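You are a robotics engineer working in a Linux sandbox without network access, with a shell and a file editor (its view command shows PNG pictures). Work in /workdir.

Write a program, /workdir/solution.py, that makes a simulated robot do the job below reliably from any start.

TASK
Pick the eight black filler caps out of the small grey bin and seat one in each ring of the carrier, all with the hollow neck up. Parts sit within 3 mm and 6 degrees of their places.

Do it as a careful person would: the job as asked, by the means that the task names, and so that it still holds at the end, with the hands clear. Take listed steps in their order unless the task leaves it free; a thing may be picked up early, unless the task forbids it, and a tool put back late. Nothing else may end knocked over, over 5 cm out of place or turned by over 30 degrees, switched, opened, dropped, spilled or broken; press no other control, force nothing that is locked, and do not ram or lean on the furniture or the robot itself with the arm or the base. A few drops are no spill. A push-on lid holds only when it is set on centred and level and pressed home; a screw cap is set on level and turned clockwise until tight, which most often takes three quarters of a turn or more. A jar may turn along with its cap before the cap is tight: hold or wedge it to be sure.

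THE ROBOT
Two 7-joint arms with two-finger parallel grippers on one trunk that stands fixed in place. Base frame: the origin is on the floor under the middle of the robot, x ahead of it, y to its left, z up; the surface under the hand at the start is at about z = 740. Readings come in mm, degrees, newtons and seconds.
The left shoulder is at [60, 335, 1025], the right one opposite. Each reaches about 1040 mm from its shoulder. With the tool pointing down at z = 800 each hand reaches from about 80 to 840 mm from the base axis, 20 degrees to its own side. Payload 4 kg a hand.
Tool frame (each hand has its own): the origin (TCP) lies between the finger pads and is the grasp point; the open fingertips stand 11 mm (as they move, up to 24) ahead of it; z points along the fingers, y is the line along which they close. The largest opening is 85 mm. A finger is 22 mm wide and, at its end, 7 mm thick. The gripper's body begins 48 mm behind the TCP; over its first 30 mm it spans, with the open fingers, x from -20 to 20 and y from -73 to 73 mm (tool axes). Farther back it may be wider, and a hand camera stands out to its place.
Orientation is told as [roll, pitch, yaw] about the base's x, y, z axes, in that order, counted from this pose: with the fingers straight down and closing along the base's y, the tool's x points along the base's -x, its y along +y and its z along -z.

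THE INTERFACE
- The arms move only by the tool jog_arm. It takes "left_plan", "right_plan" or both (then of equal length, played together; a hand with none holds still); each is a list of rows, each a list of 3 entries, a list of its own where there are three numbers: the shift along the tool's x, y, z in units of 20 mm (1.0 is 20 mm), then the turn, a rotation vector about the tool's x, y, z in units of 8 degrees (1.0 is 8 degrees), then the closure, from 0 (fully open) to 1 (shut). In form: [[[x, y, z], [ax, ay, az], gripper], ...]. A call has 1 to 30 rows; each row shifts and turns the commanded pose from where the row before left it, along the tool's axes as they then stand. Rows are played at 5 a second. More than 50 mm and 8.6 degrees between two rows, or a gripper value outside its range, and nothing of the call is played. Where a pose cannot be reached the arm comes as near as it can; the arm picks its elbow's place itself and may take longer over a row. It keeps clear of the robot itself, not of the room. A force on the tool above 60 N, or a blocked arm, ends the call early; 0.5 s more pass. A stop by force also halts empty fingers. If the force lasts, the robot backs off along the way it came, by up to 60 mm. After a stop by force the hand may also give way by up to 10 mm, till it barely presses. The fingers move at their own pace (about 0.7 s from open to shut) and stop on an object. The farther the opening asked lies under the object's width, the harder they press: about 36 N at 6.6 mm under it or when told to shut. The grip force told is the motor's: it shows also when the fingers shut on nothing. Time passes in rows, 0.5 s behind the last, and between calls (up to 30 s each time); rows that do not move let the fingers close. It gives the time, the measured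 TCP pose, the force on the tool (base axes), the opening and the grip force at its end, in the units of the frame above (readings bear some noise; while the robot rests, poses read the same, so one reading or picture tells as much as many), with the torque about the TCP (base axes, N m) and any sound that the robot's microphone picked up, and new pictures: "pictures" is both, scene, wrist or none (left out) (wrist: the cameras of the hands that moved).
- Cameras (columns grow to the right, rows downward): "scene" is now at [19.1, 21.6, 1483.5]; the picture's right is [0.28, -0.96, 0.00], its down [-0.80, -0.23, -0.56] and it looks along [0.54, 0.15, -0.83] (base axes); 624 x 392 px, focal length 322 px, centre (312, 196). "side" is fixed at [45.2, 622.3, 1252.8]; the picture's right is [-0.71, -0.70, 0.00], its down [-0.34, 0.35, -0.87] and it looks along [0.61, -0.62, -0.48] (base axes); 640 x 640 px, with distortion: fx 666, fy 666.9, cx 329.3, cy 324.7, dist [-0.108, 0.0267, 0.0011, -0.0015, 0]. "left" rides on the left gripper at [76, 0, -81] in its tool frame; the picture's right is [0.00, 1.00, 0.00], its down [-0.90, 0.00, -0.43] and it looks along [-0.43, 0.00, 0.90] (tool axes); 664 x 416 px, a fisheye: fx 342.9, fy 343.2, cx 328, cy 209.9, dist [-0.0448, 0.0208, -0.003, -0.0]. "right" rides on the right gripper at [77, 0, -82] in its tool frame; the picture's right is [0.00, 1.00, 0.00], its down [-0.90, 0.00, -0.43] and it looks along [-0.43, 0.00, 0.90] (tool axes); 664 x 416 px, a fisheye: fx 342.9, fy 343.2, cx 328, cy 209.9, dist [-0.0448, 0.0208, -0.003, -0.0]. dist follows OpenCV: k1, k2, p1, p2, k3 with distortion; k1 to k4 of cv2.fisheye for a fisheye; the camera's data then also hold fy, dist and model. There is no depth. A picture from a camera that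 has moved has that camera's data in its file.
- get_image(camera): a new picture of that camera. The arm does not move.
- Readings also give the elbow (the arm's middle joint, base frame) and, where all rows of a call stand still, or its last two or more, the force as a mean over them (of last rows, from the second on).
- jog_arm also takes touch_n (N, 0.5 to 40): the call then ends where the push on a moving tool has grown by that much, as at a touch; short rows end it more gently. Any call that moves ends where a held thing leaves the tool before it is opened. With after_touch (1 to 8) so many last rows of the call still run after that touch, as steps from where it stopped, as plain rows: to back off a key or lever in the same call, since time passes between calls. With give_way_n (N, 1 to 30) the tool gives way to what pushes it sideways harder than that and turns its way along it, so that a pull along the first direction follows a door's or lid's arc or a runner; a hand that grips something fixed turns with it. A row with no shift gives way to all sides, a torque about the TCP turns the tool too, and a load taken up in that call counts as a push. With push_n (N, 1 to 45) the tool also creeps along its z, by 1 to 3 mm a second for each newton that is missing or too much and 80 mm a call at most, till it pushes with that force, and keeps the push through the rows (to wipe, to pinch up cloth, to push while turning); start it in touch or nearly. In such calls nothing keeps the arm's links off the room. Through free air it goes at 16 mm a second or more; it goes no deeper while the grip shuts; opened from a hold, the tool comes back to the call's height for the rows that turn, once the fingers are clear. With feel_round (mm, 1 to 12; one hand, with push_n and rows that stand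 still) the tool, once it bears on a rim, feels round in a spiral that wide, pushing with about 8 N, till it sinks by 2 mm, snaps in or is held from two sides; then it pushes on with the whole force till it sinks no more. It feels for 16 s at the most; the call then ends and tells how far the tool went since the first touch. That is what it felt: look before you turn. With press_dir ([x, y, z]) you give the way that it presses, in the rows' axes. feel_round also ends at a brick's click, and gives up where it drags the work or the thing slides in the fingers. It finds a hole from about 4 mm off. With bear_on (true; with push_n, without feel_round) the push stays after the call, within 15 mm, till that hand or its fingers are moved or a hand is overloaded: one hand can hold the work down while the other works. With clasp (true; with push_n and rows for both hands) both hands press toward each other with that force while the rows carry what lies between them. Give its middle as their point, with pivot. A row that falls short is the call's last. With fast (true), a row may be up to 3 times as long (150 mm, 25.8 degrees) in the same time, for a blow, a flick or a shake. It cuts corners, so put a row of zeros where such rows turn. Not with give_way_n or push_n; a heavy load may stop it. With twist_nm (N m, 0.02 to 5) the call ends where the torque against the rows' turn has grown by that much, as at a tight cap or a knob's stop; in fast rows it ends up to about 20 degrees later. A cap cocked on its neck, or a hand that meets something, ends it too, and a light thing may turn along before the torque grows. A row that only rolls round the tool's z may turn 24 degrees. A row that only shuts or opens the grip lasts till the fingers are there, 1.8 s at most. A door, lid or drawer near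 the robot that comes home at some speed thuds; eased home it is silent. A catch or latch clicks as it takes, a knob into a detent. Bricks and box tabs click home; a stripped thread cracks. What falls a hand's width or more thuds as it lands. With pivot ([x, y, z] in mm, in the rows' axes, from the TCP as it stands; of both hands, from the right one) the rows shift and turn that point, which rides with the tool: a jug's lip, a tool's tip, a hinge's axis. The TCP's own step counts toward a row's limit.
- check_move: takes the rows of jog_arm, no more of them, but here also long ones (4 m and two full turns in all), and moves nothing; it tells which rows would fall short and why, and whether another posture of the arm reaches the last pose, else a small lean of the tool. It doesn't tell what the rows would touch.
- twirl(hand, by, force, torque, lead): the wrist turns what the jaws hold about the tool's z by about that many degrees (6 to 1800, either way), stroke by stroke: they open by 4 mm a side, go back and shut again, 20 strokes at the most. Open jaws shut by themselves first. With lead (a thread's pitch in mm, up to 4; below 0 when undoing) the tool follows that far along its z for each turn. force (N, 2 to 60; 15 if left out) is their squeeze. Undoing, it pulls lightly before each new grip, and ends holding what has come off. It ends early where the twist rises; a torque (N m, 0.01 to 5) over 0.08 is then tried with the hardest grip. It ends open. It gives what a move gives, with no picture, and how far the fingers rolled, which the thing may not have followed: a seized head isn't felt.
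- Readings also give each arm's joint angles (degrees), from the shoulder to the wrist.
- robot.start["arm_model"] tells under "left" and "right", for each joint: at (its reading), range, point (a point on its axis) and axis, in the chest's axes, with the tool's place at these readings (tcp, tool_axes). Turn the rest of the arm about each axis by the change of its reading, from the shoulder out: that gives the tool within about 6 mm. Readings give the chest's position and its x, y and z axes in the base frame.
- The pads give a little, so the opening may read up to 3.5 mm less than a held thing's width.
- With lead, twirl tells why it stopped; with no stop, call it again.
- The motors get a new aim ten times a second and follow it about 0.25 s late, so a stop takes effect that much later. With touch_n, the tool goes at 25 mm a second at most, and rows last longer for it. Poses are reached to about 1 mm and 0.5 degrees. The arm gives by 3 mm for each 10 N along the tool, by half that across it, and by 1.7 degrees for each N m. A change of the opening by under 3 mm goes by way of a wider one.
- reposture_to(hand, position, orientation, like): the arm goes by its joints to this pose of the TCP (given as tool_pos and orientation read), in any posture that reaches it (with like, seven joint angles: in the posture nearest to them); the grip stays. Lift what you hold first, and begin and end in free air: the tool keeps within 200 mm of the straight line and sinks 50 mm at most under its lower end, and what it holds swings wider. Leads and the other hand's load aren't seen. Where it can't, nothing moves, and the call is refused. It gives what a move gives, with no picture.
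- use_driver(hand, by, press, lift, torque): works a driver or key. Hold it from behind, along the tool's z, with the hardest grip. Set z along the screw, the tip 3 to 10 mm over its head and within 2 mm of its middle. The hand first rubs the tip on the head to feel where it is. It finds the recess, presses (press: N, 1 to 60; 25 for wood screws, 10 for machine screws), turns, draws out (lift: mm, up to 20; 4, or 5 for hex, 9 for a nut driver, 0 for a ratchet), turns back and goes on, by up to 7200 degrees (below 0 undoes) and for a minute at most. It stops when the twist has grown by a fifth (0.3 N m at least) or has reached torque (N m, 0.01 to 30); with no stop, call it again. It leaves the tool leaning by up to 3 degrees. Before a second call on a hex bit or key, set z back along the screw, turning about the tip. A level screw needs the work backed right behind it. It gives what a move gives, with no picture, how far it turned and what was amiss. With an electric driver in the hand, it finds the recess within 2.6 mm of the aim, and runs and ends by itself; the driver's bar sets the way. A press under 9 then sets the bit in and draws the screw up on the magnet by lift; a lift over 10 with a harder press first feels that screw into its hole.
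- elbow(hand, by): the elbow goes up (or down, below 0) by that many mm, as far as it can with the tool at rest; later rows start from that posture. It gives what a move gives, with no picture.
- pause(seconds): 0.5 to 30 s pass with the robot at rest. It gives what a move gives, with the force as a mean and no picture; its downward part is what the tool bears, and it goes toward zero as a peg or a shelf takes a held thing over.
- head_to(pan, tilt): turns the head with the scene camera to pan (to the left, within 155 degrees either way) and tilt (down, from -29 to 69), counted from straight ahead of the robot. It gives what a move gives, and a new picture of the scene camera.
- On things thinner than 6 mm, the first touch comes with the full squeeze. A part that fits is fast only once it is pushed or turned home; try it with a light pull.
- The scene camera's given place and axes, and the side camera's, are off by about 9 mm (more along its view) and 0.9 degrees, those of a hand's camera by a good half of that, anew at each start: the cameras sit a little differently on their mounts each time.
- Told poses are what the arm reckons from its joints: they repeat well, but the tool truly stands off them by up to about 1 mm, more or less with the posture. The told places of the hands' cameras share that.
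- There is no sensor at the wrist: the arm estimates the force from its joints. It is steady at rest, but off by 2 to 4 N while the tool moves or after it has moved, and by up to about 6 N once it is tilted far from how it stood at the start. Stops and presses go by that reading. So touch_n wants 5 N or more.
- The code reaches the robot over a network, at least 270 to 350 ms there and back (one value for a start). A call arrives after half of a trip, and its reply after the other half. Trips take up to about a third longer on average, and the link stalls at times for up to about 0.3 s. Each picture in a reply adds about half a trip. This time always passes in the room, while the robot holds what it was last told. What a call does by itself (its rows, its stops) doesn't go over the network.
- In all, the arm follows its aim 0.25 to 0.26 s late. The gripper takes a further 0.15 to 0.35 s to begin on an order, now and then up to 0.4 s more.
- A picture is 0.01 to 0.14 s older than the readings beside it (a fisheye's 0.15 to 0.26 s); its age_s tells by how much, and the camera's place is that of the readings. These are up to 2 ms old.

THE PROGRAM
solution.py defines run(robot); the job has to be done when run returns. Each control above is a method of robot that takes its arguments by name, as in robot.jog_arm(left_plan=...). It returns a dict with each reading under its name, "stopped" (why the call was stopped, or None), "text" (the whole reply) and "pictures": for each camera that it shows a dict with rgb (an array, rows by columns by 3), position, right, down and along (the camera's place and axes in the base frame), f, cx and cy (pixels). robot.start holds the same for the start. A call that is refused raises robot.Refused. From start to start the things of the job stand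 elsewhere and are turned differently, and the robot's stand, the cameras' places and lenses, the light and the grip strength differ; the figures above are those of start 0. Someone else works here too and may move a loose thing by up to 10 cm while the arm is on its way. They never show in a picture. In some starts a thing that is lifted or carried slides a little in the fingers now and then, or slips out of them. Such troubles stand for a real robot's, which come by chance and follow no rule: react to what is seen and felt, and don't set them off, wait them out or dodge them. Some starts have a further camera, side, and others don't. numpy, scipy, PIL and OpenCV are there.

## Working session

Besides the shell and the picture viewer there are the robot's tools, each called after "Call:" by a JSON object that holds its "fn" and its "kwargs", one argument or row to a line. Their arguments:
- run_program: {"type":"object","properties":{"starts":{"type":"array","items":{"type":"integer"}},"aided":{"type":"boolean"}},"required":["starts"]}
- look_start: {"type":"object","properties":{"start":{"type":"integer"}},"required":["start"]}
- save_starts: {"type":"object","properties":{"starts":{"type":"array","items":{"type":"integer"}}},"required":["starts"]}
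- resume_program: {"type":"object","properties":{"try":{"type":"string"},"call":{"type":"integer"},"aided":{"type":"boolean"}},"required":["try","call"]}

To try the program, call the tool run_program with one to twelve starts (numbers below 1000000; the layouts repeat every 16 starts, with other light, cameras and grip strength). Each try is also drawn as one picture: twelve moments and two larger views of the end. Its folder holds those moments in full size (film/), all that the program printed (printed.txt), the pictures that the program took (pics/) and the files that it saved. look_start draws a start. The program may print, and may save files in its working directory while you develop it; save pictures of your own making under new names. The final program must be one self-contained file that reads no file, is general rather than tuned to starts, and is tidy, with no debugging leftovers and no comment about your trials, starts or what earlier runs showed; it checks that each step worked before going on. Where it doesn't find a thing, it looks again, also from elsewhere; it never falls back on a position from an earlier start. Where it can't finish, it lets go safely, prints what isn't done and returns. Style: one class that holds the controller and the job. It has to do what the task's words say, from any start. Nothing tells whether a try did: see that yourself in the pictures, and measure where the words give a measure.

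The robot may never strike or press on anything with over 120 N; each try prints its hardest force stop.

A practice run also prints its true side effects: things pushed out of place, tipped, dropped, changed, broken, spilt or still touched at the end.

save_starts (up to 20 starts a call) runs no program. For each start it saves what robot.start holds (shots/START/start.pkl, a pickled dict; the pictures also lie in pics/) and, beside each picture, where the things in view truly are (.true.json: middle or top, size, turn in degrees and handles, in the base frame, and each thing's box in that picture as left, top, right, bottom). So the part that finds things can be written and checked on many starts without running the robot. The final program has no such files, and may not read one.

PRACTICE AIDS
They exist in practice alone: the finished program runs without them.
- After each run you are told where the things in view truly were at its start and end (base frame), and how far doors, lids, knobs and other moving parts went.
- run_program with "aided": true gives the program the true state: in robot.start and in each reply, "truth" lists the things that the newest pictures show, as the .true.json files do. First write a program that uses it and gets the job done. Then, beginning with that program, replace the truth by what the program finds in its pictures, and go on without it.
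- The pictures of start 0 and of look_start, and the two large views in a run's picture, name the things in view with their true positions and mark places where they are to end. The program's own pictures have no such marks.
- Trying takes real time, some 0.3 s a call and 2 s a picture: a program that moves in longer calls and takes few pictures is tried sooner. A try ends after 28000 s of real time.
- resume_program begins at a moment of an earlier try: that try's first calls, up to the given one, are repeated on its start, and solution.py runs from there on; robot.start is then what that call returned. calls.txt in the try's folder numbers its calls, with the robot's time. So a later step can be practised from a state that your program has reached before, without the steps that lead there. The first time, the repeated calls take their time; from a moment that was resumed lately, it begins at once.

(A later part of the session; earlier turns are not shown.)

View /workdir/v/a.png

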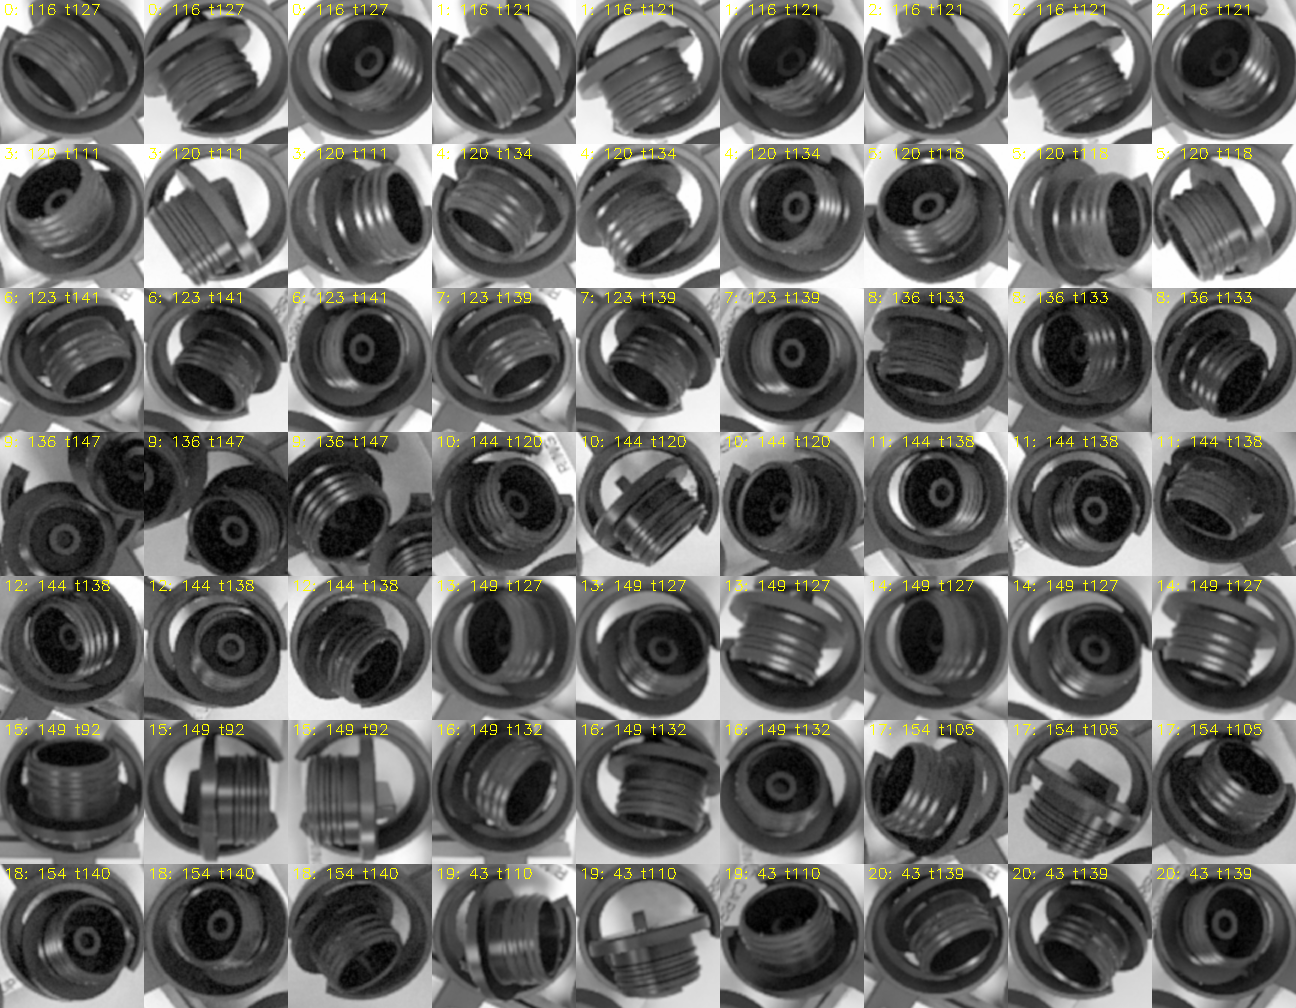

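```bash
cd /workdir && wc -l src/*.py && cat src/p1_base.py
```

```text
  682 src/p1_base.py
  262 src/p2_see.py
  569 src/p3_do.py
 1513 total
"""Seat eight filler caps, neck up, in the rings of a carrier.

The hand cameras are calibrated on the finger pads and on the things in view.
Carrier, bin and caps are found by fitting their outlines to the pictures.
A cap that lies neck up is taken by the neck. Any other is taken by the flange
or the rib and turned over by passing it to the other hand.

Lengths are in mm, angles in degrees, and poses are 4 x 4 matrices.
"""

import warnings
from types import SimpleNamespace

import cv2
import numpy as np
from scipy import ndimage
from scipy.spatial.distance import cdist
from scipy.spatial.transform import Rotation

HANDS = ("left", "right")
OTHER = {"left": "right", "right": "left"}
SIDE = {"left": 1.0, "right": -1.0}
POINTING_DOWN = np.diag([-1.0, 1.0, -1.0, 1.0])
FULL_OPENING = 85.0
ROUGH_TABLE_Z = 740.0
TRAVEL_HEIGHT = 145.0  # of the TCP over the table
APPROACH = 50.0  # from the last look at a cap to the grasp
STANDOFF = 70.0  # between the hands before and after a cap is passed on
ARM_GAP = 185.0  # between the middle lines of the two arms
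PLAIN = 0.55  # the least score of an outline that is really there
MOST_STEPS, MOST_TROUBLES = 120, 12

# A cap's frame: origin in its middle, z toward the neck's mouth, x along the rib.
CAP_END = 17.5
FLANGE_R, FLANGE_LOW, FLANGE_HIGH = 26.7, -8.7, -3.6
NECK_R, MOUTH_R, MOUTH_Z = 18.9, 15.3, 16.7
BOSS_R, BORE_R, BOSS_Z = 6.5, 3.85, 7.45  # the small tube inside the neck
# How a cap can lie: lean, height of its middle, yaws.
RESTS = ((180.0, 17.5, [0]),  # on its mouth
         (0.0, 17.5, [0]),  # upright on its rib
         (18.4, 17.5, range(0, 360, 30)),  # on its rib and its flange
         (113.0, 23.4, range(0, 360, 20)))  # on its side

# The carrier's frame: origin under its middle, x along the rows.
RINGS = np.array([(x, y) for y in (-64.0, 64.0) for x in (-120.0, -40.0, 40.0, 120.0)])
RING_R, RING_WALL_R, LEDGE_R = 33.4, 29.2, 23.7
RING_LOW, LEDGE_Z, RING_HIGH = 48.8, 53.7, 63.0
SEAT_Z = 63.0  # of a seated cap's middle
PERCHES = np.vstack([RINGS, [(-80, 0), (0, 0), (80, 0)]])  # a cap can also lie between the arms

BIN_HALF, BIN_HIGH, BIN_WALL, BIN_FLOOR = 150.0, 60.0, 3.0, 5.0

# Ways to hold a cap. The pads meet it at the height contact and reach past that by depth.
# The hand comes from the neck's side (facing 180) or the rib's, with this opening, at one
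# of the spins about the cap's axis and one of the tilts about its own closing line.
# The holds by the lip only serve to get a cap out of a tight place.
NECK = SimpleNamespace(width=38.2, opening=51.0, facing=180.0, contact=9.0, depth=6.5,
                       spins=range(0, 360, 15), tilts=range(-30, 31, 10), cost=0.0)
FLANGE = SimpleNamespace(width=53.8, opening=63.0, facing=0.0, contact=-6.0, depth=13.0,
                         spins=range(0, 360, 15), tilts=range(-90, 91, 10), cost=4.0)
RIB = SimpleNamespace(width=6.0, opening=20.0, facing=0.0, contact=-13.0, depth=2.5,
                      spins=(0, 180), tilts=range(-20, 21, 10), cost=12.0)
LIPS = [SimpleNamespace(width=38.2, opening=51.0, facing=180.0, contact=13.5, depth=depth,
                        spins=range(0, 360, 15), tilts=range(-90, 91, 10), cost=cost)
        for depth, cost in ((5.0, 20.0), (2.0, 26.0))]

# Where a hand surveys the table from: x, y toward its own side, and yaw.
LOOKOUTS = ((610, 190, 180), (520, 260, 110), (690, 90, 180), (640, 400, 160), (380, 150, 180))

PARKING = {"left": (330, 530), "right": (345, -420)}  # the right side has a wall

# By how much a fit may shift a thing along x, y, z and turn it about them.
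FIXED = (1e-4,) * 6
MOUNT_PLAY = (5.0, 5.0, 8.0, 0.7, 0.7, 0.7)
LYING_PLAY = (5.0, 5.0, 0.3, 0.7, 0.7, 20.0)
STANDING_PLAY = (2.0, 2.0, 0.2, 0.02, 0.02, 1.0)
HELD_PLAY = (0.3, 0.3, 0.3, 0.1, 0.1, 0.1)
SLID_PLAY = (1.0, 0.5, 1.0, 0.5, 2.0, 0.5)
SEATED_PLAY = (2.0, 2.0, 1.0, 2.0, 2.0, 1e-4)

# The part of the table that is mapped, as cells.
CELL = 3.0
MAP_X, MAP_Y = np.arange(101.0, 1100.0, CELL), np.arange(-810.0, 810.0, CELL)


# --- Poses -------------------------------------------------------------------

def unit(v):
    return v / np.maximum(np.linalg.norm(v, axis=-1, keepdims=True), 1e-9)


def shift(x=0.0, y=0.0, z=0.0):
    """Translations; the arguments may be arrays."""
    offset = np.stack(np.broadcast_arrays(x, y, z), -1)
    pose = np.tile(np.eye(4), offset.shape[:-1] + (1, 1))
    pose[..., :3, 3] = offset
    return pose


def turn(x=0.0, y=0.0, z=0.0):
    """Rotations by rotation vectors; the arguments may be arrays."""
    vector = np.stack(np.broadcast_arrays(x, y, z), -1)
    pose = np.tile(np.eye(4), vector.shape[:-1] + (1, 1))
    matrices = Rotation.from_rotvec(vector.reshape(-1, 3), degrees=True).as_matrix()
    pose[..., :3, :3] = matrices.reshape(vector.shape + (3,))
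    return pose


def turn_between(a, b):
    """The rotation vector, in the axes of a, that turns pose a into pose b."""
    return Rotation.from_matrix(a[:3, :3].T @ b[:3, :3]).as_rotvec(degrees=True)


def to_world(pose, points):
    return points @ np.swapaxes(pose[..., :3, :3], -1, -2) + pose[..., None, :3, 3]


def to_local(pose, points):
    return (points - pose[:3, 3]) @ pose[:3, :3]


def distance(a, b):
    return np.linalg.norm(a[..., :3, 3] - b[..., :3, 3], axis=-1)


def axis_angle(a, b):
    """The angle between the z axes of two poses."""
    return np.degrees(np.arccos(np.clip((a[..., :3, 2] * b[..., :3, 2]).sum(-1), -1, 1)))


def aligned(pose, like):
    """A pose turned about its own z so that it is as near as can be to another."""
    return pose @ turn(z=np.degrees(np.arctan2(like[:3, 0] @ pose[:3, 1], like[:3, 0] @ pose[:3, 0])))


def combinations(*values):
    return [grid.ravel() for grid in np.meshgrid(*values, indexing="ij")]


def straight_path(start, goal, step):
    """Poses from start (left out) to goal, at most step mm and 8 degrees apart."""
    rotation = turn_between(start, goal)
    count = max(1.0, distance(start, goal) / step, np.linalg.norm(rotation) / 8.0)
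    part = np.linspace(0.0, 1.0, int(np.ceil(count)) + 1)[1:]
    path = start @ turn(*np.outer(rotation, part))
    path[:, :3, 3] = start[:3, 3] + np.outer(part, goal[:3, 3] - start[:3, 3])
    return path


def roll_pitch_yaw(pose):
    with warnings.catch_warnings():
        warnings.simplefilter("ignore")  # gimbal lock does no harm here
        return Rotation.from_matrix((pose @ POINTING_DOWN)[:3, :3]).as_euler("xyz", degrees=True)


# --- The arms ----------------------------------------------------------------

def arm_model(start, hand):
    """An arm's joint axes and tool pose in the base frame, at the start's angles."""
    model = start["arm_model"][hand]
    chest = shift(*start["chest position"])
    chest[:3, :3] = np.transpose(start["chest axes"])
    tool = shift(*model["tcp"])
    tool[:3, :3] = Rotation.from_matrix(np.transpose(model["tool_axes"])).as_matrix()
    axes = unit(np.array(model["axis"]) @ chest[:3, :3].T)
    limits = np.array(model["range"])
    limits[3, 0] += 12.0  # a stretched elbow has no reach to spare
    return SimpleNamespace(
        at=np.array(model["at"]), limits=limits, tool=chest @ tool,
        points=to_world(chest, np.array(model["point"])), axes=axes,
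        crosses=[np.cross(np.eye(3), axis) for axis in axes])


def forward(arm, angles):
    """Tool poses, joint places and joint axes for rows of joint angles."""
    change = np.radians(angles - arm.at)[..., None, None]
    link = np.tile(np.eye(4), (len(angles), 1, 1))
    points, axes = [], []
    for i, cross in enumerate(arm.crosses):
        points.append(link[:, :3, :3] @ arm.points[i] + link[:, :3, 3])
        axes.append(link[:, :3, :3] @ arm.axes[i])
        link[:, :3, :3] = link[:, :3, :3] @ (
            np.eye(3) + np.sin(change[:, i]) * cross + (1 - np.cos(change[:, i])) * (cross @ cross))
        link[:, :3, 3] = points[-1] - link[:, :3, :3] @ arm.points[i]
    return link @ arm.tool, np.stack(points, 1), np.stack(axes, 1)


def inverse(arm, goals, angles, rounds, elbow_up=False):
    """Joint angles for tool poses by least joint motion, and what is left short."""
    for _ in range(rounds):
        tools, points, axes = forward(arm, angles)
        twist = Rotation.from_matrix(goals[:, :3, :3] @ np.swapaxes(tools[:, :3, :3], 1, 2))
        error = np.hstack([(goals - tools)[:, :3, 3] / 300, twist.as_rotvec()])
        columns = np.concatenate([np.cross(axes, tools[:, None, :3, 3] - points) / 300, axes], 2)
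        if elbow_up:
            columns[:, 2] = 0
        normal = np.swapaxes(columns, 1, 2) @ columns + 1e-3 * np.eye(6)
        step = (columns @ np.linalg.solve(normal, error[..., None]))[..., 0]
        angles = angles + np.degrees(step / np.maximum(1, 2 * np.abs(step).max(1, keepdims=True)))
    return angles, 300 * np.linalg.norm(error, axis=1)


def joint_room(arm, angles):
    """How far the joint nearest to an end of its range is from it."""
    return np.minimum(angles - arm.limits[:, 0], arm.limits[:, 1] - angles).min(-1)


def arm_points(arm, angles):
    """Points along the middle line of an arm and at its camera, for rows of joint angles."""
    tools, points, _ = forward(arm, angles)
    joints = [points[:, 1], points[:, 3], points[:, 5], tools[:, :3, 3],
              (tools @ shift(70, 0, -92))[:, :3, 3]]
    return np.hstack([np.linspace(a, b, 6, axis=1) for a, b in zip(joints, joints[1:])])


def postures(arm, goals):
    """Elbow-up joint angles for tool poses, and their joint room (-99: out of reach)."""
    length = np.linalg.norm(arm.tool[:3, 3] - arm.points[5])
    wrist = goals[:, :3, 3] - length * goals[:, :3, 2] - arm.points[1]
    angles = np.tile([0.0, 45.0, 0.0, 75.0, 0.0, 65.0, 0.0], (len(goals), 1))
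    angles[:, 0] = np.degrees(np.arctan2(wrist[:, 1], wrist[:, 0])) * arm.axes[0, 2]
    tools = forward(arm, angles)[0]
    across = goals[:, :3, 0]
    angles[:, 6] = (np.sign(arm.axes[6] @ arm.tool[:3, 2]) * np.degrees(np.arctan2(
        (across * tools[:, :3, 1]).sum(1), (across * tools[:, :3, 0]).sum(1))))
    angles, short = inverse(arm, goals, angles, 14, elbow_up=True)
    angles = (angles + 180) % 360 - 180
    return angles, np.where(short < 1.0, joint_room(arm, angles), -99.0)


# --- Shapes ------------------------------------------------------------------
# A shape is made of upright tubes (x, y, low z, high z, inner r, outer r) and of
# boxes (low corner, high corner). Its edges are rows of a point and a tangent.

def shape(tubes=(), boxes=(), edges=(), flanks=(), mouth=None, boss=None):
    boxes = np.array(boxes, float).reshape(-1, 2, 3)
    size = max([np.linalg.norm(np.abs(box).max(0)) for box in boxes]
               + [np.hypot(np.hypot(x, y) + outer, max(-low, high))
                  for x, y, low, high, _, outer in tubes])
    return SimpleNamespace(tubes=list(tubes), boxes=boxes, edges=list(edges), flanks=flanks,
                           mouth=mouth, boss=boss, size=size)


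def circle(x, y, z, radius, count, first=0.0, last=360.0):
    angle = np.radians(first + (last - first) * (np.arange(count) + 0.5) / count)
    cos, sin = np.cos(angle), np.sin(angle)
    return np.stack([x + radius * cos, y + radius * sin, z + 0 * cos, -sin, cos, 0 * cos], 1)


def segment(start, end, count):
    start, end = np.array(start, float), np.array(end, float)
    part = (np.arange(count)[:, None] + 0.5) / count
    return np.hstack([start + part * (end - start), np.tile(unit(end - start), (count, 1))])


def cap_shape():
    rims = [(FLANGE_LOW, FLANGE_R), (FLANGE_HIGH, FLANGE_R), (15.4, NECK_R), (17.0, 17.7)]
    return shape(
        tubes=[(0, 0, FLANGE_LOW, FLANGE_HIGH, 0, FLANGE_R), (0, 0, FLANGE_HIGH, 3, 0, 18.2),
               (0, 0, 3, 15.4, 0, NECK_R), (0, 0, 15.4, 17.0, 0, 17.7)],
        edges=[circle(0, 0, z, radius, 48) for z, radius in rims],
        flanks=[(FLANGE_LOW, FLANGE_HIGH, FLANGE_R, 2), (4, 14, NECK_R, 4)],
        mouth=circle(0, 0, MOUTH_Z, MOUTH_R, 32),
        boss=np.vstack([circle(0, 0, BOSS_Z, BOSS_R, 16) * (1, 1, 1, -1, -1, -1),
                        circle(0, 0, BOSS_Z, BORE_R, 10)]))


def carrier_shape():
    tubes, edges = [], []
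    rims = [(RING_LOW, RING_R), (RING_LOW, LEDGE_R), (LEDGE_Z, LEDGE_R),
            (RING_HIGH, RING_WALL_R), (RING_HIGH, RING_R)]
    for x, y in RINGS:
        gap = 90 * np.sign(y)
        tubes += [(x, y, RING_LOW, LEDGE_Z, LEDGE_R, RING_R),
                  (x, y, LEDGE_Z, RING_HIGH, RING_WALL_R, RING_R)]
        edges += [circle(x, y, z, radius, 24, gap + 48, gap + 312) for z, radius in rims]
    arms = [((x - 11, -33, 46), (x + 11, 33, 57)) for x in RINGS[:4, 0]]
    return shape(tubes, arms, edges)


def bin_shape():
    outer, inner, boxes = BIN_HALF, BIN_HALF - BIN_WALL, []
    for low, high in ((-outer, -inner), (inner, outer)):
        boxes += [((low, -outer, 0), (high, outer, BIN_HIGH)),
                  ((-outer, low, 0), (outer, high, BIN_HIGH))]
    ends = np.array([(inner, 15 - inner, BIN_HIGH), (inner, inner - 15, BIN_HIGH)])
    mouth = np.vstack([segment(*to_world(turn(z=yaw), ends), 40) for yaw in (0, 90, 180, 270)])
    return shape(boxes=boxes + [((-outer, -outer, 0), (outer, outer, BIN_FLOOR))], mouth=mouth)


def fingertip(opening):
    """How far the fingertips stand ahead of the TCP: they swing on links."""
    return 11.0 + 0.93 * (np.sqrt(57.1 ** 2 - (opening / 2 - 4.9) ** 2) - 43.0)


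def gripper_shape(opening):
    """Pads, their backs, the knuckles and the links, then the body."""
    tip, boxes = fingertip(opening), []
    for half, inner, outer, near, far in ((11, 0, 6.5, 0, 38), (7.5, 6.5, 13.5, 6, 42),
                                          (14, 0, 33, 41, 58), (20, -3, 31, 56, 75)):
        inner, outer = opening / 2 + inner, opening / 2 + outer
        boxes += [((-half, inner, tip - far), (half, outer, tip - near)),
                  ((-half, -outer, tip - far), (half, -inner, tip - near))]
    return shape([(0, 0, -150, -78, 0, 42)], boxes + [((-20, -73, -90), (20, 73, -48))])


def pads_shape(opening):
    tip, edges = fingertip(opening), []
    for y in (-opening / 2, opening / 2):
        edges += [segment((-6, y, tip), (6, y, tip), 12),
                  segment((-11, y, tip - 5), (-11, y, tip - 33), 20)]
    return shape(boxes=gripper_shape(opening).boxes[:2], edges=edges)


def hand_spheres(opening):
    """Spheres (x, y, z, radius) in the tool frame that outline the hand and its camera."""
    spheres = []
    for low, high in gripper_shape(opening).boxes:
        for x, y in zip(*combinations((low[0], high[0]), (low[1], high[1]))):
            spheres += [(x, y, z, 0) for z in np.linspace(low[2], high[2], 7)]
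        for x in (low[0], high[0]):
            count = int((high[1] - low[1]) / 7) + 2
            spheres += [(x, y, high[2], 0) for y in np.linspace(low[1], high[1], count)[1:-1]]
    spheres += [(0, 0, z, 48) for z in range(-100, -320, -35)]
< truncated lines 330-379 >
...t[np.abs(sight) < 1e-6] = 1e-6
    met = np.zeros(len(sight), bool)
    if (np.linalg.norm(np.cross(eye, unit(sight)), axis=1) > form.size + 2 * grow).all():
        return met
    for x, y, low, high, inner, outer in form.tubes:
        ends = (np.array([[low - grow], [high + grow]]) - eye[2]) / sight[:, 2]
        enter, leave = np.maximum(ends.min(0), 0), np.minimum(ends.max(0), limit)
        origin = eye[:2] - (x, y)
        a, b = (sight[:, :2] ** 2).sum(1), sight[:, :2] @ origin
        at = np.stack([np.minimum(np.maximum(-b / a, enter), leave), enter, leave])
        radius = np.sqrt(np.abs(a * at * at + 2 * b * at + origin @ origin))
        met |= (enter <= leave) & (radius[0] <= outer + grow) & (radius.max(0) >= inner - grow)
    for low, high in form.boxes:
        first, second = (low - grow - eye) / sight, (high + grow - eye) / sight
        met |= (np.maximum(np.minimum(first, second).max(1), 0)
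                <= np.minimum(np.maximum(first, second).min(1), limit))
    return met


def outline(form, pose, eye):
    """A shape's edges as seen from eye: points, and normals from dark to light.

    Their part is 0 on the silhouette, 1 on the mouth and 2 on the boss; trust tells
    how sharp each is.
    """
    eye, edges = to_local(pose, eye), [np.zeros((0, 6))] + form.edges
    for low, high, radius, count in form.flanks:
        spread = np.arccos(radius / max(np.hypot(*eye[:2]), radius))
        for angle in np.arctan2(eye[1], eye[0]) + np.array([-spread, spread]):
            x, y = radius * np.cos(angle), radius * np.sin(angle)
            edges.append(segment((x, y, low), (x, y, high), count))
    parts = [np.vstack(edges)]
    if form.mouth is not None and eye[2] - form.mouth[0, 2] > 0.3 * np.linalg.norm(eye):
        parts.append(form.mouth)
        if form.boss is not None:
            at_mouth = form.boss[:, :2] + eye[:2] * (MOUTH_Z - BOSS_Z) / (eye[2] - BOSS_Z)
            parts.append(form.boss[np.linalg.norm(at_mouth, axis=1) < MOUTH_R - 2])
    edges = np.vstack(parts)
    part = np.repeat(range(len(parts)), [len(each) for each in parts])
    points, inside = edges[:, :3], part > 0
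    normals = np.cross(unit(points - eye), edges[:, 3:])
    normals, crosswise = unit(normals), np.linalg.norm(normals, axis=1) > 0.45
    ahead = sight_meets(form, shift(), eye, points + 0.3 * normals)
    behind = sight_meets(form, shift(), eye, points - 0.3 * normals)
    normals[ahead & ~inside] *= -1
    trust = np.ones(len(points))
    if form.boss is not None:  # the mouth's edge is rounded, and wanders with the light
        trust[part == 1] = 0.05
    edges = SimpleNamespace(points=to_world(pose, points), normals=normals @ pose[:3, :3].T,
                            part=part, trust=trust)
    return selected(edges, crosswise & ((ahead != behind) | inside))


def selected(edges, keep):
    return SimpleNamespace(**{name: values[keep] for name, values in vars(edges).items()})


# --- Pictures ----------------------------------------------------------------

def project(view, points):
    """Pixels of points in a fisheye view."""
    local = to_local(view.pose, points)
    radius = np.maximum(np.hypot(local[..., 0], local[..., 1]), 1e-9)
    angle = np.minimum(np.arctan2(radius, local[..., 2]), 1.6)
    bent = angle * np.polyval(view.lens, angle * angle)
    return local[..., :2] * (bent / radius)[..., None] * view.focal + view.centre


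def sights(view, pixels):
    """Points 1 mm from the camera on the lines of sight of pixels."""
    flat = (pixels - view.centre) / view.focal
    angle = bent = np.maximum(np.linalg.norm(flat, axis=-1, keepdims=True), 1e-9)
    for _ in range(5):
        angle = bent / np.polyval(view.lens, angle * angle)
    return to_world(view.pose, np.hstack([flat * np.sin(angle) / bent, np.cos(angle)]))


def sample(image, pixels):
    """An image's values at pixels; 0 outside it."""
    flat = pixels.reshape(-1, 2)
    rows = np.vstack([flat, np.zeros((-len(flat) % 256 + 256, 2))]).astype(np.float32)
    values = cv2.remap(image, rows.reshape(-1, 256, 2), None, cv2.INTER_LINEAR)
    return values.ravel()[:len(flat)].reshape(pixels.shape[:-1])


def coarse_mask(view, test):
    """A picture-sized mask from a test of the line of sight of every fourth pixel."""
    height, width = view.grey.shape
    rows, columns = combinations(np.arange(1.5, height, 4), np.arange(1.5, width, 4))
    mask = test(sights(view, np.stack([columns, rows], 1))).reshape(len(np.unique(rows)), -1)
    return cv2.resize(mask.astype(np.float32), (width, height))


def nearest_edges(view, edges, reach):
    """The rising edge across each outline point, within reach pixels.

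    Gives its offset in pixels, its contrast, and the pixels per mm along the normal.
    """
    points, normals = edges.points, edges.normals
    pixels = project(view, points)
    tangents = unit(np.cross(normals, points - view.pose[:3, 3]))
    along = unit(project(view, points + tangents) - pixels)
    across = along[:, ::-1] * (-1, 1)
    scale = ((project(view, points + normals) - pixels) * across).sum(1)
    across *= np.sign(scale)[:, None]
    steps = np.arange(-reach - 1, reach + 1.1, 0.5)
    line = pixels[:, None] + across[:, None] * steps[:, None]
    profile = sum(sample(view.grey, line + side * along[:, None]) for side in (-1, 0, 1)) / 3
    slope, steps = profile[:, 2:] - profile[:, :-2], steps[1:-1]
    best = np.argmax((slope * np.exp(-0.5 * (steps / reach) ** 2))[:, 1:-1], 1) + 1
    before, peak, after = (slope[np.arange(len(best)), best + i] for i in (-1, 0, 1))
    fine = np.clip((before - after) / np.minimum(before - 2 * peak + after, -1e-6), -2, 2) / 4
    level = profile[np.arange(len(best)), best + 1]
    return steps[best] + fine, peak / (np.abs(level) + 12), np.abs(scale)


def edge_score(view, edges, width, moves=None):
    """How plainly, up to 1, the picture turns from dark to light at edges, for each of moves."""
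    points = edges.points if moves is None else edges.points + moves[:, None]
    inner = sample(view.grey, project(view, points - width * edges.normals))
    outer = sample(view.grey, project(view, points + width * edges.normals))
    return np.clip((outer - inner) / (outer + inner + 24) / 0.3, -0.5, 1)


def map_points(z):
    return np.stack(np.broadcast_arrays(MAP_X[:, None], MAP_Y, z), -1)


def best_match(layer, pattern, yaws):
    """Slide and turn pattern(x, y) over the map layer(yaw): the best score, x, y and yaw."""
    span = np.arange(-75, 76) * CELL
    grid = np.stack(np.broadcast_arrays(span[:, None], span, 0.0), -1)
    matches = []
    for yaw in yaws:
        local = to_local(turn(z=yaw), grid)
        kernel = pattern(local[..., 0], local[..., 1]).astype(np.float32)
        kernel /= np.where(kernel > 0, (kernel > 0).sum(), (kernel < 0).sum())
        score = cv2.filter2D(layer(yaw).astype(np.float32), -1, kernel.astype(np.float32),
                             borderType=cv2.BORDER_CONSTANT)
        i, j = np.unravel_index(score.argmax(), score.shape)
        matches.append((score[i, j], MAP_X[i], MAP_Y[j], yaw))
    return max(matches)


def carrier_pattern(x, y):
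    """1 on the carrier's rings and arms, -1 on the light ground beside them."""
    radius = np.min([np.hypot(x - ring_x, y - ring_y) for ring_x, ring_y in RINGS], 0)
    from_arm = np.min([np.abs(x - ring_x) for ring_x in RINGS[:4, 0]], 0)
    dark = ((radius > LEDGE_R) & (radius < RING_R) & (np.abs(y) < 88)
            | (from_arm < 9) & (np.abs(y) < 33))
    light = (radius > RING_R + 4) & (radius < RING_R + 14) & ((from_arm > 15) | (np.abs(y) > 64))
    return dark * 1.0 - light


def bin_pattern(x, y):
    """1 on the two sides of the bin's rim that cross its x axis, -1 on the other two."""
    on_rim = np.abs(np.maximum(np.abs(x), np.abs(y)) - BIN_HALF + BIN_WALL) < 6
    return on_rim * np.sign(np.abs(x) - np.abs(y))


def camera_pose(picture):
    pose = shift(*picture["position"])
    axes = np.transpose([picture["right"], picture["down"], picture["along"]])
    pose[:3, :3] = Rotation.from_matrix(axes).as_matrix()
    return pose


def in_sight(view, points, things=(), but=None):
    """Which points lie in the picture, with no hand or dark thing in line with them."""
    pixels = project(view, points)
    seen = ((pixels > 4) & (pixels < np.array(view.grey.shape[::-1]) - 5)).all(1)
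    seen &= np.linalg.norm(pixels - view.centre, axis=1) < 0.53 * view.grey.shape[1]
    for item in [*view.hands, *view.held.values(), *things]:
        if item is not but and seen.any():
            limit, grow = (1.0, 0.0) if item.form is BIN else (np.inf, 1.5)
            seen[seen] = ~sight_meets(item.form, item.pose, view.pose[:3, 3], points[seen],
                                      limit, grow)
    return seen


def visible_outline(view, item, things=()):
    edges = outline(item.form, item.pose, view.pose[:3, 3])
    if all(item.form is not form for form in (CAP, CARRIER, BIN)):
        return edges
    seen = in_sight(view, edges.points, things, item)
    if item.form is CAP:
        seen[edges.part > 0] = in_sight(view, edges.points[edges.part > 0], but=item)
    return selected(edges, seen)


def support(views, item, things=()):
    """The mean edge scores and the point counts of a cap's silhouette, mouth and boss."""
    sums, counts = np.zeros(3), np.zeros(3)
    for view in views:
        edges = visible_outline(view, item, things)
        pixel = distance(view.pose, item.pose) / view.focal[0]
        sums += np.bincount(edges.part, edge_score(view, edges, max(1.2, 1.5 * pixel)), 3)
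        counts += np.bincount(edges.part, minlength=3)
    return sums / np.maximum(counts, 1), counts


def best_placed(poses, offsets, views, things):
    """Poses of a cap, each moved by the one of offsets that suits the views best; best first."""
    ranking = []
    for pose in poses:
        total, count = 0, 20
        for view in views:
            edges = visible_outline(view, thing(CAP, pose), things)
            total = total + edge_score(view, edges, 2.2, offsets).sum(1)
            count += len(edges.points)
        ranking.append((total.max() / count, shift(*offsets[total.argmax()]) @ pose))
    return [pose for _, pose in sorted(ranking, key=lambda trial: -trial[0])]


def unexplained(view, things):
    """A picture that is 1 where it is dark for no known reason, and -4 where it is light."""
    free = coarse_mask(view, lambda points: in_sight(view, points, things))
    return np.where(view.grey > 0.4 * np.percentile(view.grey, 80), -4, free).astype(np.float32)


def cover_score(view, image, pose, offsets):
    """How well a cap, moved by each of offsets, covers an image and matches the mouth seen."""
    eye = view.pose[:3, 3]
    across = np.linalg.svd((pose[:3, 3] - eye)[None])[2][1:]
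    points = pose[:3, 3] + np.transpose(combinations(*[np.arange(-30, 31, 3.0)] * 2)) @ across
    points = points[sight_meets(CAP, pose, eye, points)]
    area = (170 / np.linalg.norm(pose[:3, 3] + offsets - eye, axis=1)) ** 2
    edges = outline(CAP, pose, eye)
    return (area * sample(image, project(view, points + offsets[:, None])).sum(1)
            + 3 * (edge_score(view, selected(edges, edges.part == 1), 1.8, offsets) - 0.5).sum(1))


def edge_rates(frame, edges):
    """How far edges move along their normals for small shifts and turns of a frame."""
    normals = edges.normals @ frame[:3, :3]
    return np.hstack([normals, np.radians(np.cross(to_local(frame, edges.points), normals))])


def mapped(view, image, z):
    """An image laid on the plane at height z, and where that is not hidden by a hand."""
    if view.clear is None:
        view.clear = coarse_mask(view, lambda points: in_sight(view, points))
        view.clear = cv2.erode(view.clear, np.ones((5, 5)))
    pixels = project(view, map_points(z))
    return sample(image, pixels), sample(view.clear, pixels) > 0.99


def cell_of(points):
    cells = np.rint((points[..., :2] - (MAP_X[0], MAP_Y[0])) / CELL).astype(int)
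    return (np.clip(cells[..., 0], 0, len(MAP_X) - 1), np.clip(cells[..., 1], 0, len(MAP_Y) - 1))


def disc(outer, inner=-1.0):
    span = np.arange(-int(outer / CELL), int(outer / CELL) + 1) * CELL
    radius = np.hypot(span[:, None], span)
    return ((radius <= outer) & (radius > inner)).astype(np.uint8)


def dark_spots(view, z):
    """Places at height z where something dark of a cap's size is seen, the plainest first."""
    level, seen = mapped(view, np.log(view.grey + 12), z)
    means, enough = [], True
    for kernel in (disc(20), disc(43, 33)):
        kernel = kernel / kernel.sum()
        share = cv2.filter2D(seen.astype(np.float32), -1, kernel)
        means.append(cv2.filter2D(level * seen, -1, kernel) / np.maximum(share, 0.1))
        enough &= share > 0.6
    contrast = (means[1] - means[0]) * enough
    peaks = (contrast > 0.3) & (contrast == ndimage.maximum_filter(contrast, 13))
    spots = map_points(z)[peaks]
    middle = np.minimum(means[0] + 0.65 * contrast, np.log(0.55 * np.percentile(view.grey, 80)))
    plain = np.ones(len(spots), bool)
    for radii, sign, least in (((6, 11, 15), -1, 0.85), ((38,), 1, 0.65)):
        cells = cell_of(spots[:, None] + np.vstack([circle(0, 0, 0, r, 24)[:, :3] for r in radii]))
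        agree = seen[cells] & (sign * (level[cells] - middle[peaks][:, None]) > 0)
        plain &= agree.sum(1) > least * seen[cells].sum(1)
    return spots[plain][np.argsort(-contrast[peaks][plain])]


def grain(view, points, first, second):
    """The picture's slope at points along two directions, as a complex number, squared."""
    def slope(step):
        ahead, behind = (sample(view.grey, project(view, points + s * step)) for s in (1, -1))
        return np.log((ahead + 12) / (behind + 12))

    return (slope(first) + 1j * slope(second)) ** 2


def rib_seen(views, pose):
    """How plainly, up to 1, a cap's back shows a straight rib, and the rib's turn from its x."""
    x, y = combinations(*[np.arange(-15, 15.1, 0.75)] * 2)
    points = to_world(pose, shift(x, y, FLANGE_LOW - 4)[np.hypot(x, y) < 15, :3, 3])
    slopes = np.concatenate([grain(view, points[in_sight(view, points)], *pose[:3, :2].T)
                             for view in views])
    return (abs(slopes.sum()) / (np.abs(slopes).sum() + 1e-6),
            np.degrees(np.angle(slopes.sum())) / 2 + 90)


def traced(views, item, things=(), inside_only=False):
    """How plainly, up to 1, edges run along an outline, whichever side is the darker one."""
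    scores = []
    for view in views:
        edges = visible_outline(view, item, things)
        edges = selected(edges, edges.part >= inside_only)
        along = unit(np.cross(edges.normals, edges.points - view.pose[:3, 3]))
        slopes = np.array([grain(view, edges.points + aside * edges.normals, edges.normals, along)
                           for aside in (-1.2, 0, 1.2)])
        scores += list(slopes.real.sum(0) / (np.abs(slopes).sum(0) + 0.02))
    return np.sum(scores) / max(len(scores), 20)
```

```bash
cd /workdir && cat src/p2_see.py | head -420
```

```text
# --- The job -----------------------------------------------------------------

class CapSeater:
    """Looks, plans and moves. A step that goes wrong raises RuntimeError."""

    def __init__(self, robot):
        self.robot, self.now = robot, robot.start
        self.arms = {hand: arm_model(robot.start, hand) for hand in HANDS}
        self.mounts = {
            hand: np.linalg.inv(self.tool(hand)) @ camera_pose(robot.start["pictures"][hand])
            for hand in HANDS}
        self.closure = dict.fromkeys(HANDS, 0.0)
        self.held = {}  # hand: its grip, the cap's pose in its tool frame, and if that is usable
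        self.table_z = ROUGH_TABLE_Z
        self.carrier = self.bin = None
        self.caps, self.views = [], []  # loose caps, and the newest views
        self.filled, self.doubtful = set(), set()  # indices of PERCHES
        self.table_seen = np.zeros((len(MAP_X), len(MAP_Y)), bool)
        self.other_seen = self.table_seen.copy()
        self.free_room = np.full(self.table_seen.shape, np.inf)
        self.calibrated = self.surveyed = False
        self.aim, self.misses = None, []  # the tool pose being tried, and those that failed

    # Readings and pictures

    def tool(self, hand):
        pose = shift(*self.now[hand + "_tool_pos"])
        pose[:3, :3] = Rotation.from_euler("xyz", self.now[hand + "_orientation"],
                                           degrees=True).as_matrix()
        return pose @ POINTING_DOWN

    def opening(self, hand):
        return self.now[hand + "_gripper_width"]

    def angles(self, hand):
        return np.array(self.now[hand + "_joint angles"])

    def view_of(self, hand, picture):
        rgb = picture["rgb"].astype(np.float32)
        red, green, blue = cv2.split(np.log(cv2.GaussianBlur(rgb, (0, 0), 2.0) + 8))
        hands = [thing(gripper_shape(self.opening(each)), self.tool(each)) for each in HANDS]
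        held = {each: thing(CAP, self.tool(each) @ hold.pose) for each, hold in self.held.items()}
        return SimpleNamespace(
            hand=hand, tool=self.tool(hand), pose=self.tool(hand) @ self.mounts[hand],
            opening=self.opening(hand), hands=hands, held=held,
            clear=None, spots=None, clipped=(rgb.max(2) > 248).astype(np.float32),
            focal=np.array([picture["f"], picture["fy"]]),
            centre=np.array([picture["cx"], picture["cy"]]),
            lens=np.append(picture["dist"][3::-1], 1.0),
            grey=cv2.GaussianBlur(rgb.mean(2), (0, 0), 0.6), green=green - (red + blue) / 2)

    def look(self, hand):
        self.take(self.robot.pause(seconds=0.5))
        view = self.view_of(hand, self.robot.get_image(camera=hand)["pictures"][hand])
        self.views = self.views[-11:] + [view]
        return view

    # Fitting outlines

    def seat_pose(self, perch):
        return self.carrier.pose @ shift(*PERCHES[perch], SEAT_Z)

    def things(self):
        seated = [thing(CAP, self.seat_pose(ring)) for ring in self.filled | self.doubtful]
        return [item for item in (self.carrier, self.bin) if item] + self.caps + seated

    def adjust(self, fits, reaches, things=(), axes=None, mounts=False):
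        """Move things, and with mounts the cameras, till their outlines lie on the edges seen.

        fits holds a thing, its views and its play: by how much it may shift and turn
        along axes. Edges are sought within each of reaches (pixels) in turn.
        """
        play = np.ravel([each for _, _, each in fits] + [MOUNT_PLAY if mounts else FIXED] * 2)
        moved = np.zeros(len(play))
        axes = turn() if axes is None else shift(*-axes[:3, 3]) @ axes
        for reach in reaches:
            normal, pull = np.diag(play ** -2), -moved * play ** -2
            frames = [shift(*item.pose[:3, 3]) @ axes for item, _, _ in fits]
            for slot, (item, views, _) in enumerate(fits):
                for view in views:
                    edges = visible_outline(view, item, things)
                    if len(edges.points) == 0:
                        continue
                    offset, contrast, scale = nearest_edges(view, edges, reach)
                    weight = (edges.trust * np.clip(contrast / 0.15, 0, 1) ** 2
                              / (1 + (offset / (0.4 * reach)) ** 2) ** 2)
                    rows = np.zeros((len(offset), len(fits) + 2, 6))
                    rows[:, slot] = edge_rates(frames[slot], edges)
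                    rows[:, HANDS.index(view.hand) - 2] = -edge_rates(view.pose, edges)
                    rows = rows.reshape(len(offset), -1) * scale[:, None]
                    normal += rows.T @ (rows * weight[:, None])
                    pull += rows.T @ (offset * weight)
            step = np.linalg.solve(normal, pull)
            moved += step
            steps = [shift(*each[:3]) @ turn(*each[3:]) for each in step.reshape(-1, 6)]
            for (item, _, _), frame, each in zip(fits, frames, steps):
                item.pose = frame @ each @ np.linalg.inv(frame) @ item.pose
            if mounts:
                for hand, each in zip(HANDS, steps[-2:]):
                    self.remount(hand, self.mounts[hand] @ each, [v for f in fits for v in f[1]])

    def remount(self, hand, mount, views=()):
        self.mounts[hand] = mount
        for view in self.views + list(views):
            if view.hand == hand:
                view.pose, view.clear = view.tool @ mount, None

    def find_pads(self, hand):
        """Shift a hand's camera so that its open pads are where the pictures show them."""
        views = [view for view in self.views if view.hand == hand]
        view = SimpleNamespace(**vars(views[-1]))
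        view.grey = np.max([each.grey for each in views], 0)
        pads = thing(pads_shape(view.opening), view.tool)
        best = np.zeros(3)
        for step in (3.0, 0.75):
            edges = outline(pads.form, pads.pose, view.pose[:3, 3])
            grid = best + step * np.transpose(combinations(*[range(-n, n + 1) for n in (5, 5, 8)]))
            scores = edge_score(view, edges, step * 0.8, -grid @ view.pose[:3, :3].T)
            best = grid[scores.mean(1).argmax()]
        self.remount(hand, self.mounts[hand] @ shift(*best), [view])
        return pads, [view], FIXED

    # Finding things

    def search_furniture(self, views):
        """Rough poses of the carrier, by its dark rings, and of the bin, by its rim's edges."""
        dark, rim, count = 0, 0, 0.5
        for view in views:
            grey, seen = mapped(view, view.grey, self.table_z + BIN_HIGH - 1)
            slopes = grain(view, map_points(self.table_z + BIN_HIGH), *CELL * np.eye(3)[:2])
            dark += seen * (grey < 0.45 * np.percentile(view.grey, 80))
            rim += seen * slopes / (np.abs(slopes) + 0.01)
            count += seen
        _, x, y, yaw = best_match(lambda yaw: dark / count, carrier_pattern, range(0, 180, 4))
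        carrier = shift(x, y, self.table_z) @ turn(z=yaw)
        rim *= (gap_to(CARRIER_BASE, carrier, map_points(self.table_z)) > 10) / count
        _, x, y, yaw = best_match(lambda yaw: (rim * np.exp(-2j * np.radians(yaw))).real,
                                  bin_pattern, range(0, 90, 3))
        return carrier, shift(x, y, self.table_z) @ turn(z=yaw)

    def fit_furniture(self, poses, views, pads):
        """Fit carrier and bin from rough poses on; tells whether both are plainly seen."""
        carrier, box = thing(CARRIER, poses[0]), thing(BIN, poses[1])
        fits = [(item, views, (10, 10, 2, 0.1, 0.1, 4)) for item in (carrier, box)] + pads
        for reaches in ((12, 9, 6), (4, 3, 2, 2)):
            things = [carrier, box] + [thing(CAP, carrier.pose @ shift(*ring, SEAT_Z))
                                       for ring in RINGS if self.calibrated]
            self.adjust(fits, reaches, things, mounts=bool(pads))
        if min(traced(views, carrier, things), traced(views, box, things)) < PLAIN:
            return False
        self.carrier, self.bin = carrier, box
        return True

    def map_obstacles(self, view):
        """Whatever large thing hides the table, save carrier and bin, is kept away from."""
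        green, seen = mapped(view, view.green, self.table_z)
        seen &= mapped(view, view.clipped, self.table_z)[0] < 0.1
        bright = mapped(view, view.grey, self.table_z)[0] > 0.3 * np.percentile(view.grey, 80)
        neutral, greenest = np.percentile(np.append(green[seen & bright], 0), (5, 80))
        if greenest - neutral < 0.047:  # washed out, or with hardly any table in sight
            return
        table = seen & bright & (green > (neutral + greenest) / 2)
        other = seen & ~table
        points = map_points(self.table_z)[other]
        for form, item in ((BIN, self.bin), (CARRIER, self.carrier), (CARRIER_BASE, self.carrier)):
            other[other] = ~sight_meets(form, item.pose, view.pose[:3, 3], points, grow=8.0)
            points = map_points(self.table_z)[other]
        self.table_seen |= table
        self.other_seen |= other
        hidden, bar = self.other_seen & ~self.table_seen, np.ones((45, 5))
        blocked = ndimage.binary_opening(hidden, bar) | ndimage.binary_opening(hidden, bar.T)
        if blocked.any():
            self.free_room = CELL * ndimage.distance_transform_edt(~blocked)

    def floor_under(self, point):
        if np.abs(to_local(self.bin.pose, point)[:2]).max() < BIN_HALF:
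            return self.table_z + BIN_FLOOR
        on_base = gap_to(CARRIER_BASE, self.carrier.pose, np.append(point[:2], self.table_z)) < 1
        return self.table_z + 6.0 * on_base

    def identify(self, point, views, things):
        """The cap that best explains the outlines near a point, or None."""
        offsets = np.transpose(combinations(np.arange(-12, 13, 3.0), np.arange(-12, 13, 3.0), [0]))
        trials = []
        for lean, height, yaws in RESTS:
            poses = shift(*point[:2], self.floor_under(point) + height) @ turn(z=yaws) @ turn(lean)
            trials += best_placed(poses, offsets, views, things)[:2]
        best, least = None, 0.66
        for pose in trials:
            cap = thing(CAP, pose)
            self.adjust([(cap, views, LYING_PLAY)], (5, 3, 2, 2), things)
            scores, counts = support(views, cap, things)
            if counts[1] > 10:
                face = traced(views, cap, inside_only=True)
            else:
                face = 0.9 * rib_seen(views, cap.pose)[0] if cap.pose[2, 2] < -0.9 else 0.7
            score = (scores[0] * counts[0] / (counts[0] + 8) + 0.5 * (face - 0.7)
                     - 0.12 * (abs(cap.pose[2, 2]) < 0.7))
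            if counts[0] >= 30 and score > least and traced(views[-1:], cap, things) > PLAIN:
                best, least = cap, score
        if best:
            best.views = views
            if best.pose[2, 2] < -0.9:
                best.pose = best.pose @ turn(z=rib_seen(views, best.pose)[1])
        return best

    def identify_on_perch(self, perch, views):
        """The cap that lies askew on the carrier, or None. Dark on dark, it has few edges."""
        seat = self.seat_pose(perch)
        images = [unexplained(view, self.all_but_perch(perch)) for view in views]
        solid = to_world(self.carrier.pose, np.vstack(CARRIER.edges)[:, :3])
        solid = solid[np.linalg.norm(solid - seat[:3, 3], axis=1) < 55]
        x, y = combinations(*[np.arange(-120, 121, 20)] * 2)
        poses = (seat @ turn(x, y))[np.hypot(x, y) <= 120]
        offsets = np.transpose(combinations(*[np.arange(-n, n + 1, 4.0) for n in (20, 20, 8)]))
        for step in (10, 5, 3, 0):
            scores = np.array([
                sum(cover_score(view, image, pose, offsets) for view, image in zip(views, images))
                + 2 * np.minimum(gap_to(CAP, pose, solid - offsets[:, None]), 0).sum(1)
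                for pose in poses])
            best = (shift(*offsets[scores.argmax(1)].T) @ poses)[np.argsort(-scores.max(1))[:6]]
            steps = np.arange(-1, 2) * step
            poses = (best[:, None] @ turn(*combinations(steps, steps))).reshape(-1, 4, 4)
            offsets = np.transpose(combinations(*[np.arange(-2, 3) * step / 5] * 3))
        return thing(CAP, best[0]) if scores.max() > 30 * len(views) else None

    def spots_in(self, view):
        if view.spots is None:
            spots = dark_spots(view, self.table_z + 23)
            spots = spots[(self.free_room[cell_of(spots)] > 10)
                          & (np.linalg.norm(spots - view.pose[:3, 3], axis=1) < 600)]
            view.spots = spots[in_sight(view, spots, [self.carrier])]
        return view.spots

    def views_showing(self, point):
        """The newest views with a dark spot at a point."""
        return [view for view in self.views
                if (np.linalg.norm(self.spots_in(view) - point, axis=1) < 16).any()][-3:]

    def find_caps(self, view):
        """Bring the list of loose caps up to date with a view."""
        things = self.things()
        self.caps = [cap for cap in self.caps if distance(view.pose, cap.pose) > 400
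                     or len(visible_outline(view, cap, things).points) < 55
                     or traced([view], cap, things) > 0.3]
        for spot in self.spots_in(view):
            near = [cap for cap in self.caps if distance(cap.pose, shift(*spot)) < 33]
            if all(traced([view], cap, self.things()) < PLAIN for cap in near):
                self.learn_cap(spot, near)

    def learn_cap(self, spot, replaced):
        others = [item for item in self.things() if all(item is not cap for cap in replaced)]
        views = self.views_showing(spot)
        for some in [views] * bool(views) + [[view] for view in views[::-1] if len(views) > 1]:
            cap = self.identify(spot, some, others)
            if cap and traced(views[-1:], cap, others) > PLAIN:
                self.caps = [each for each in self.caps if distance(each.pose, cap.pose) > 33]
                self.caps.append(cap)
                return cap
        return None
```

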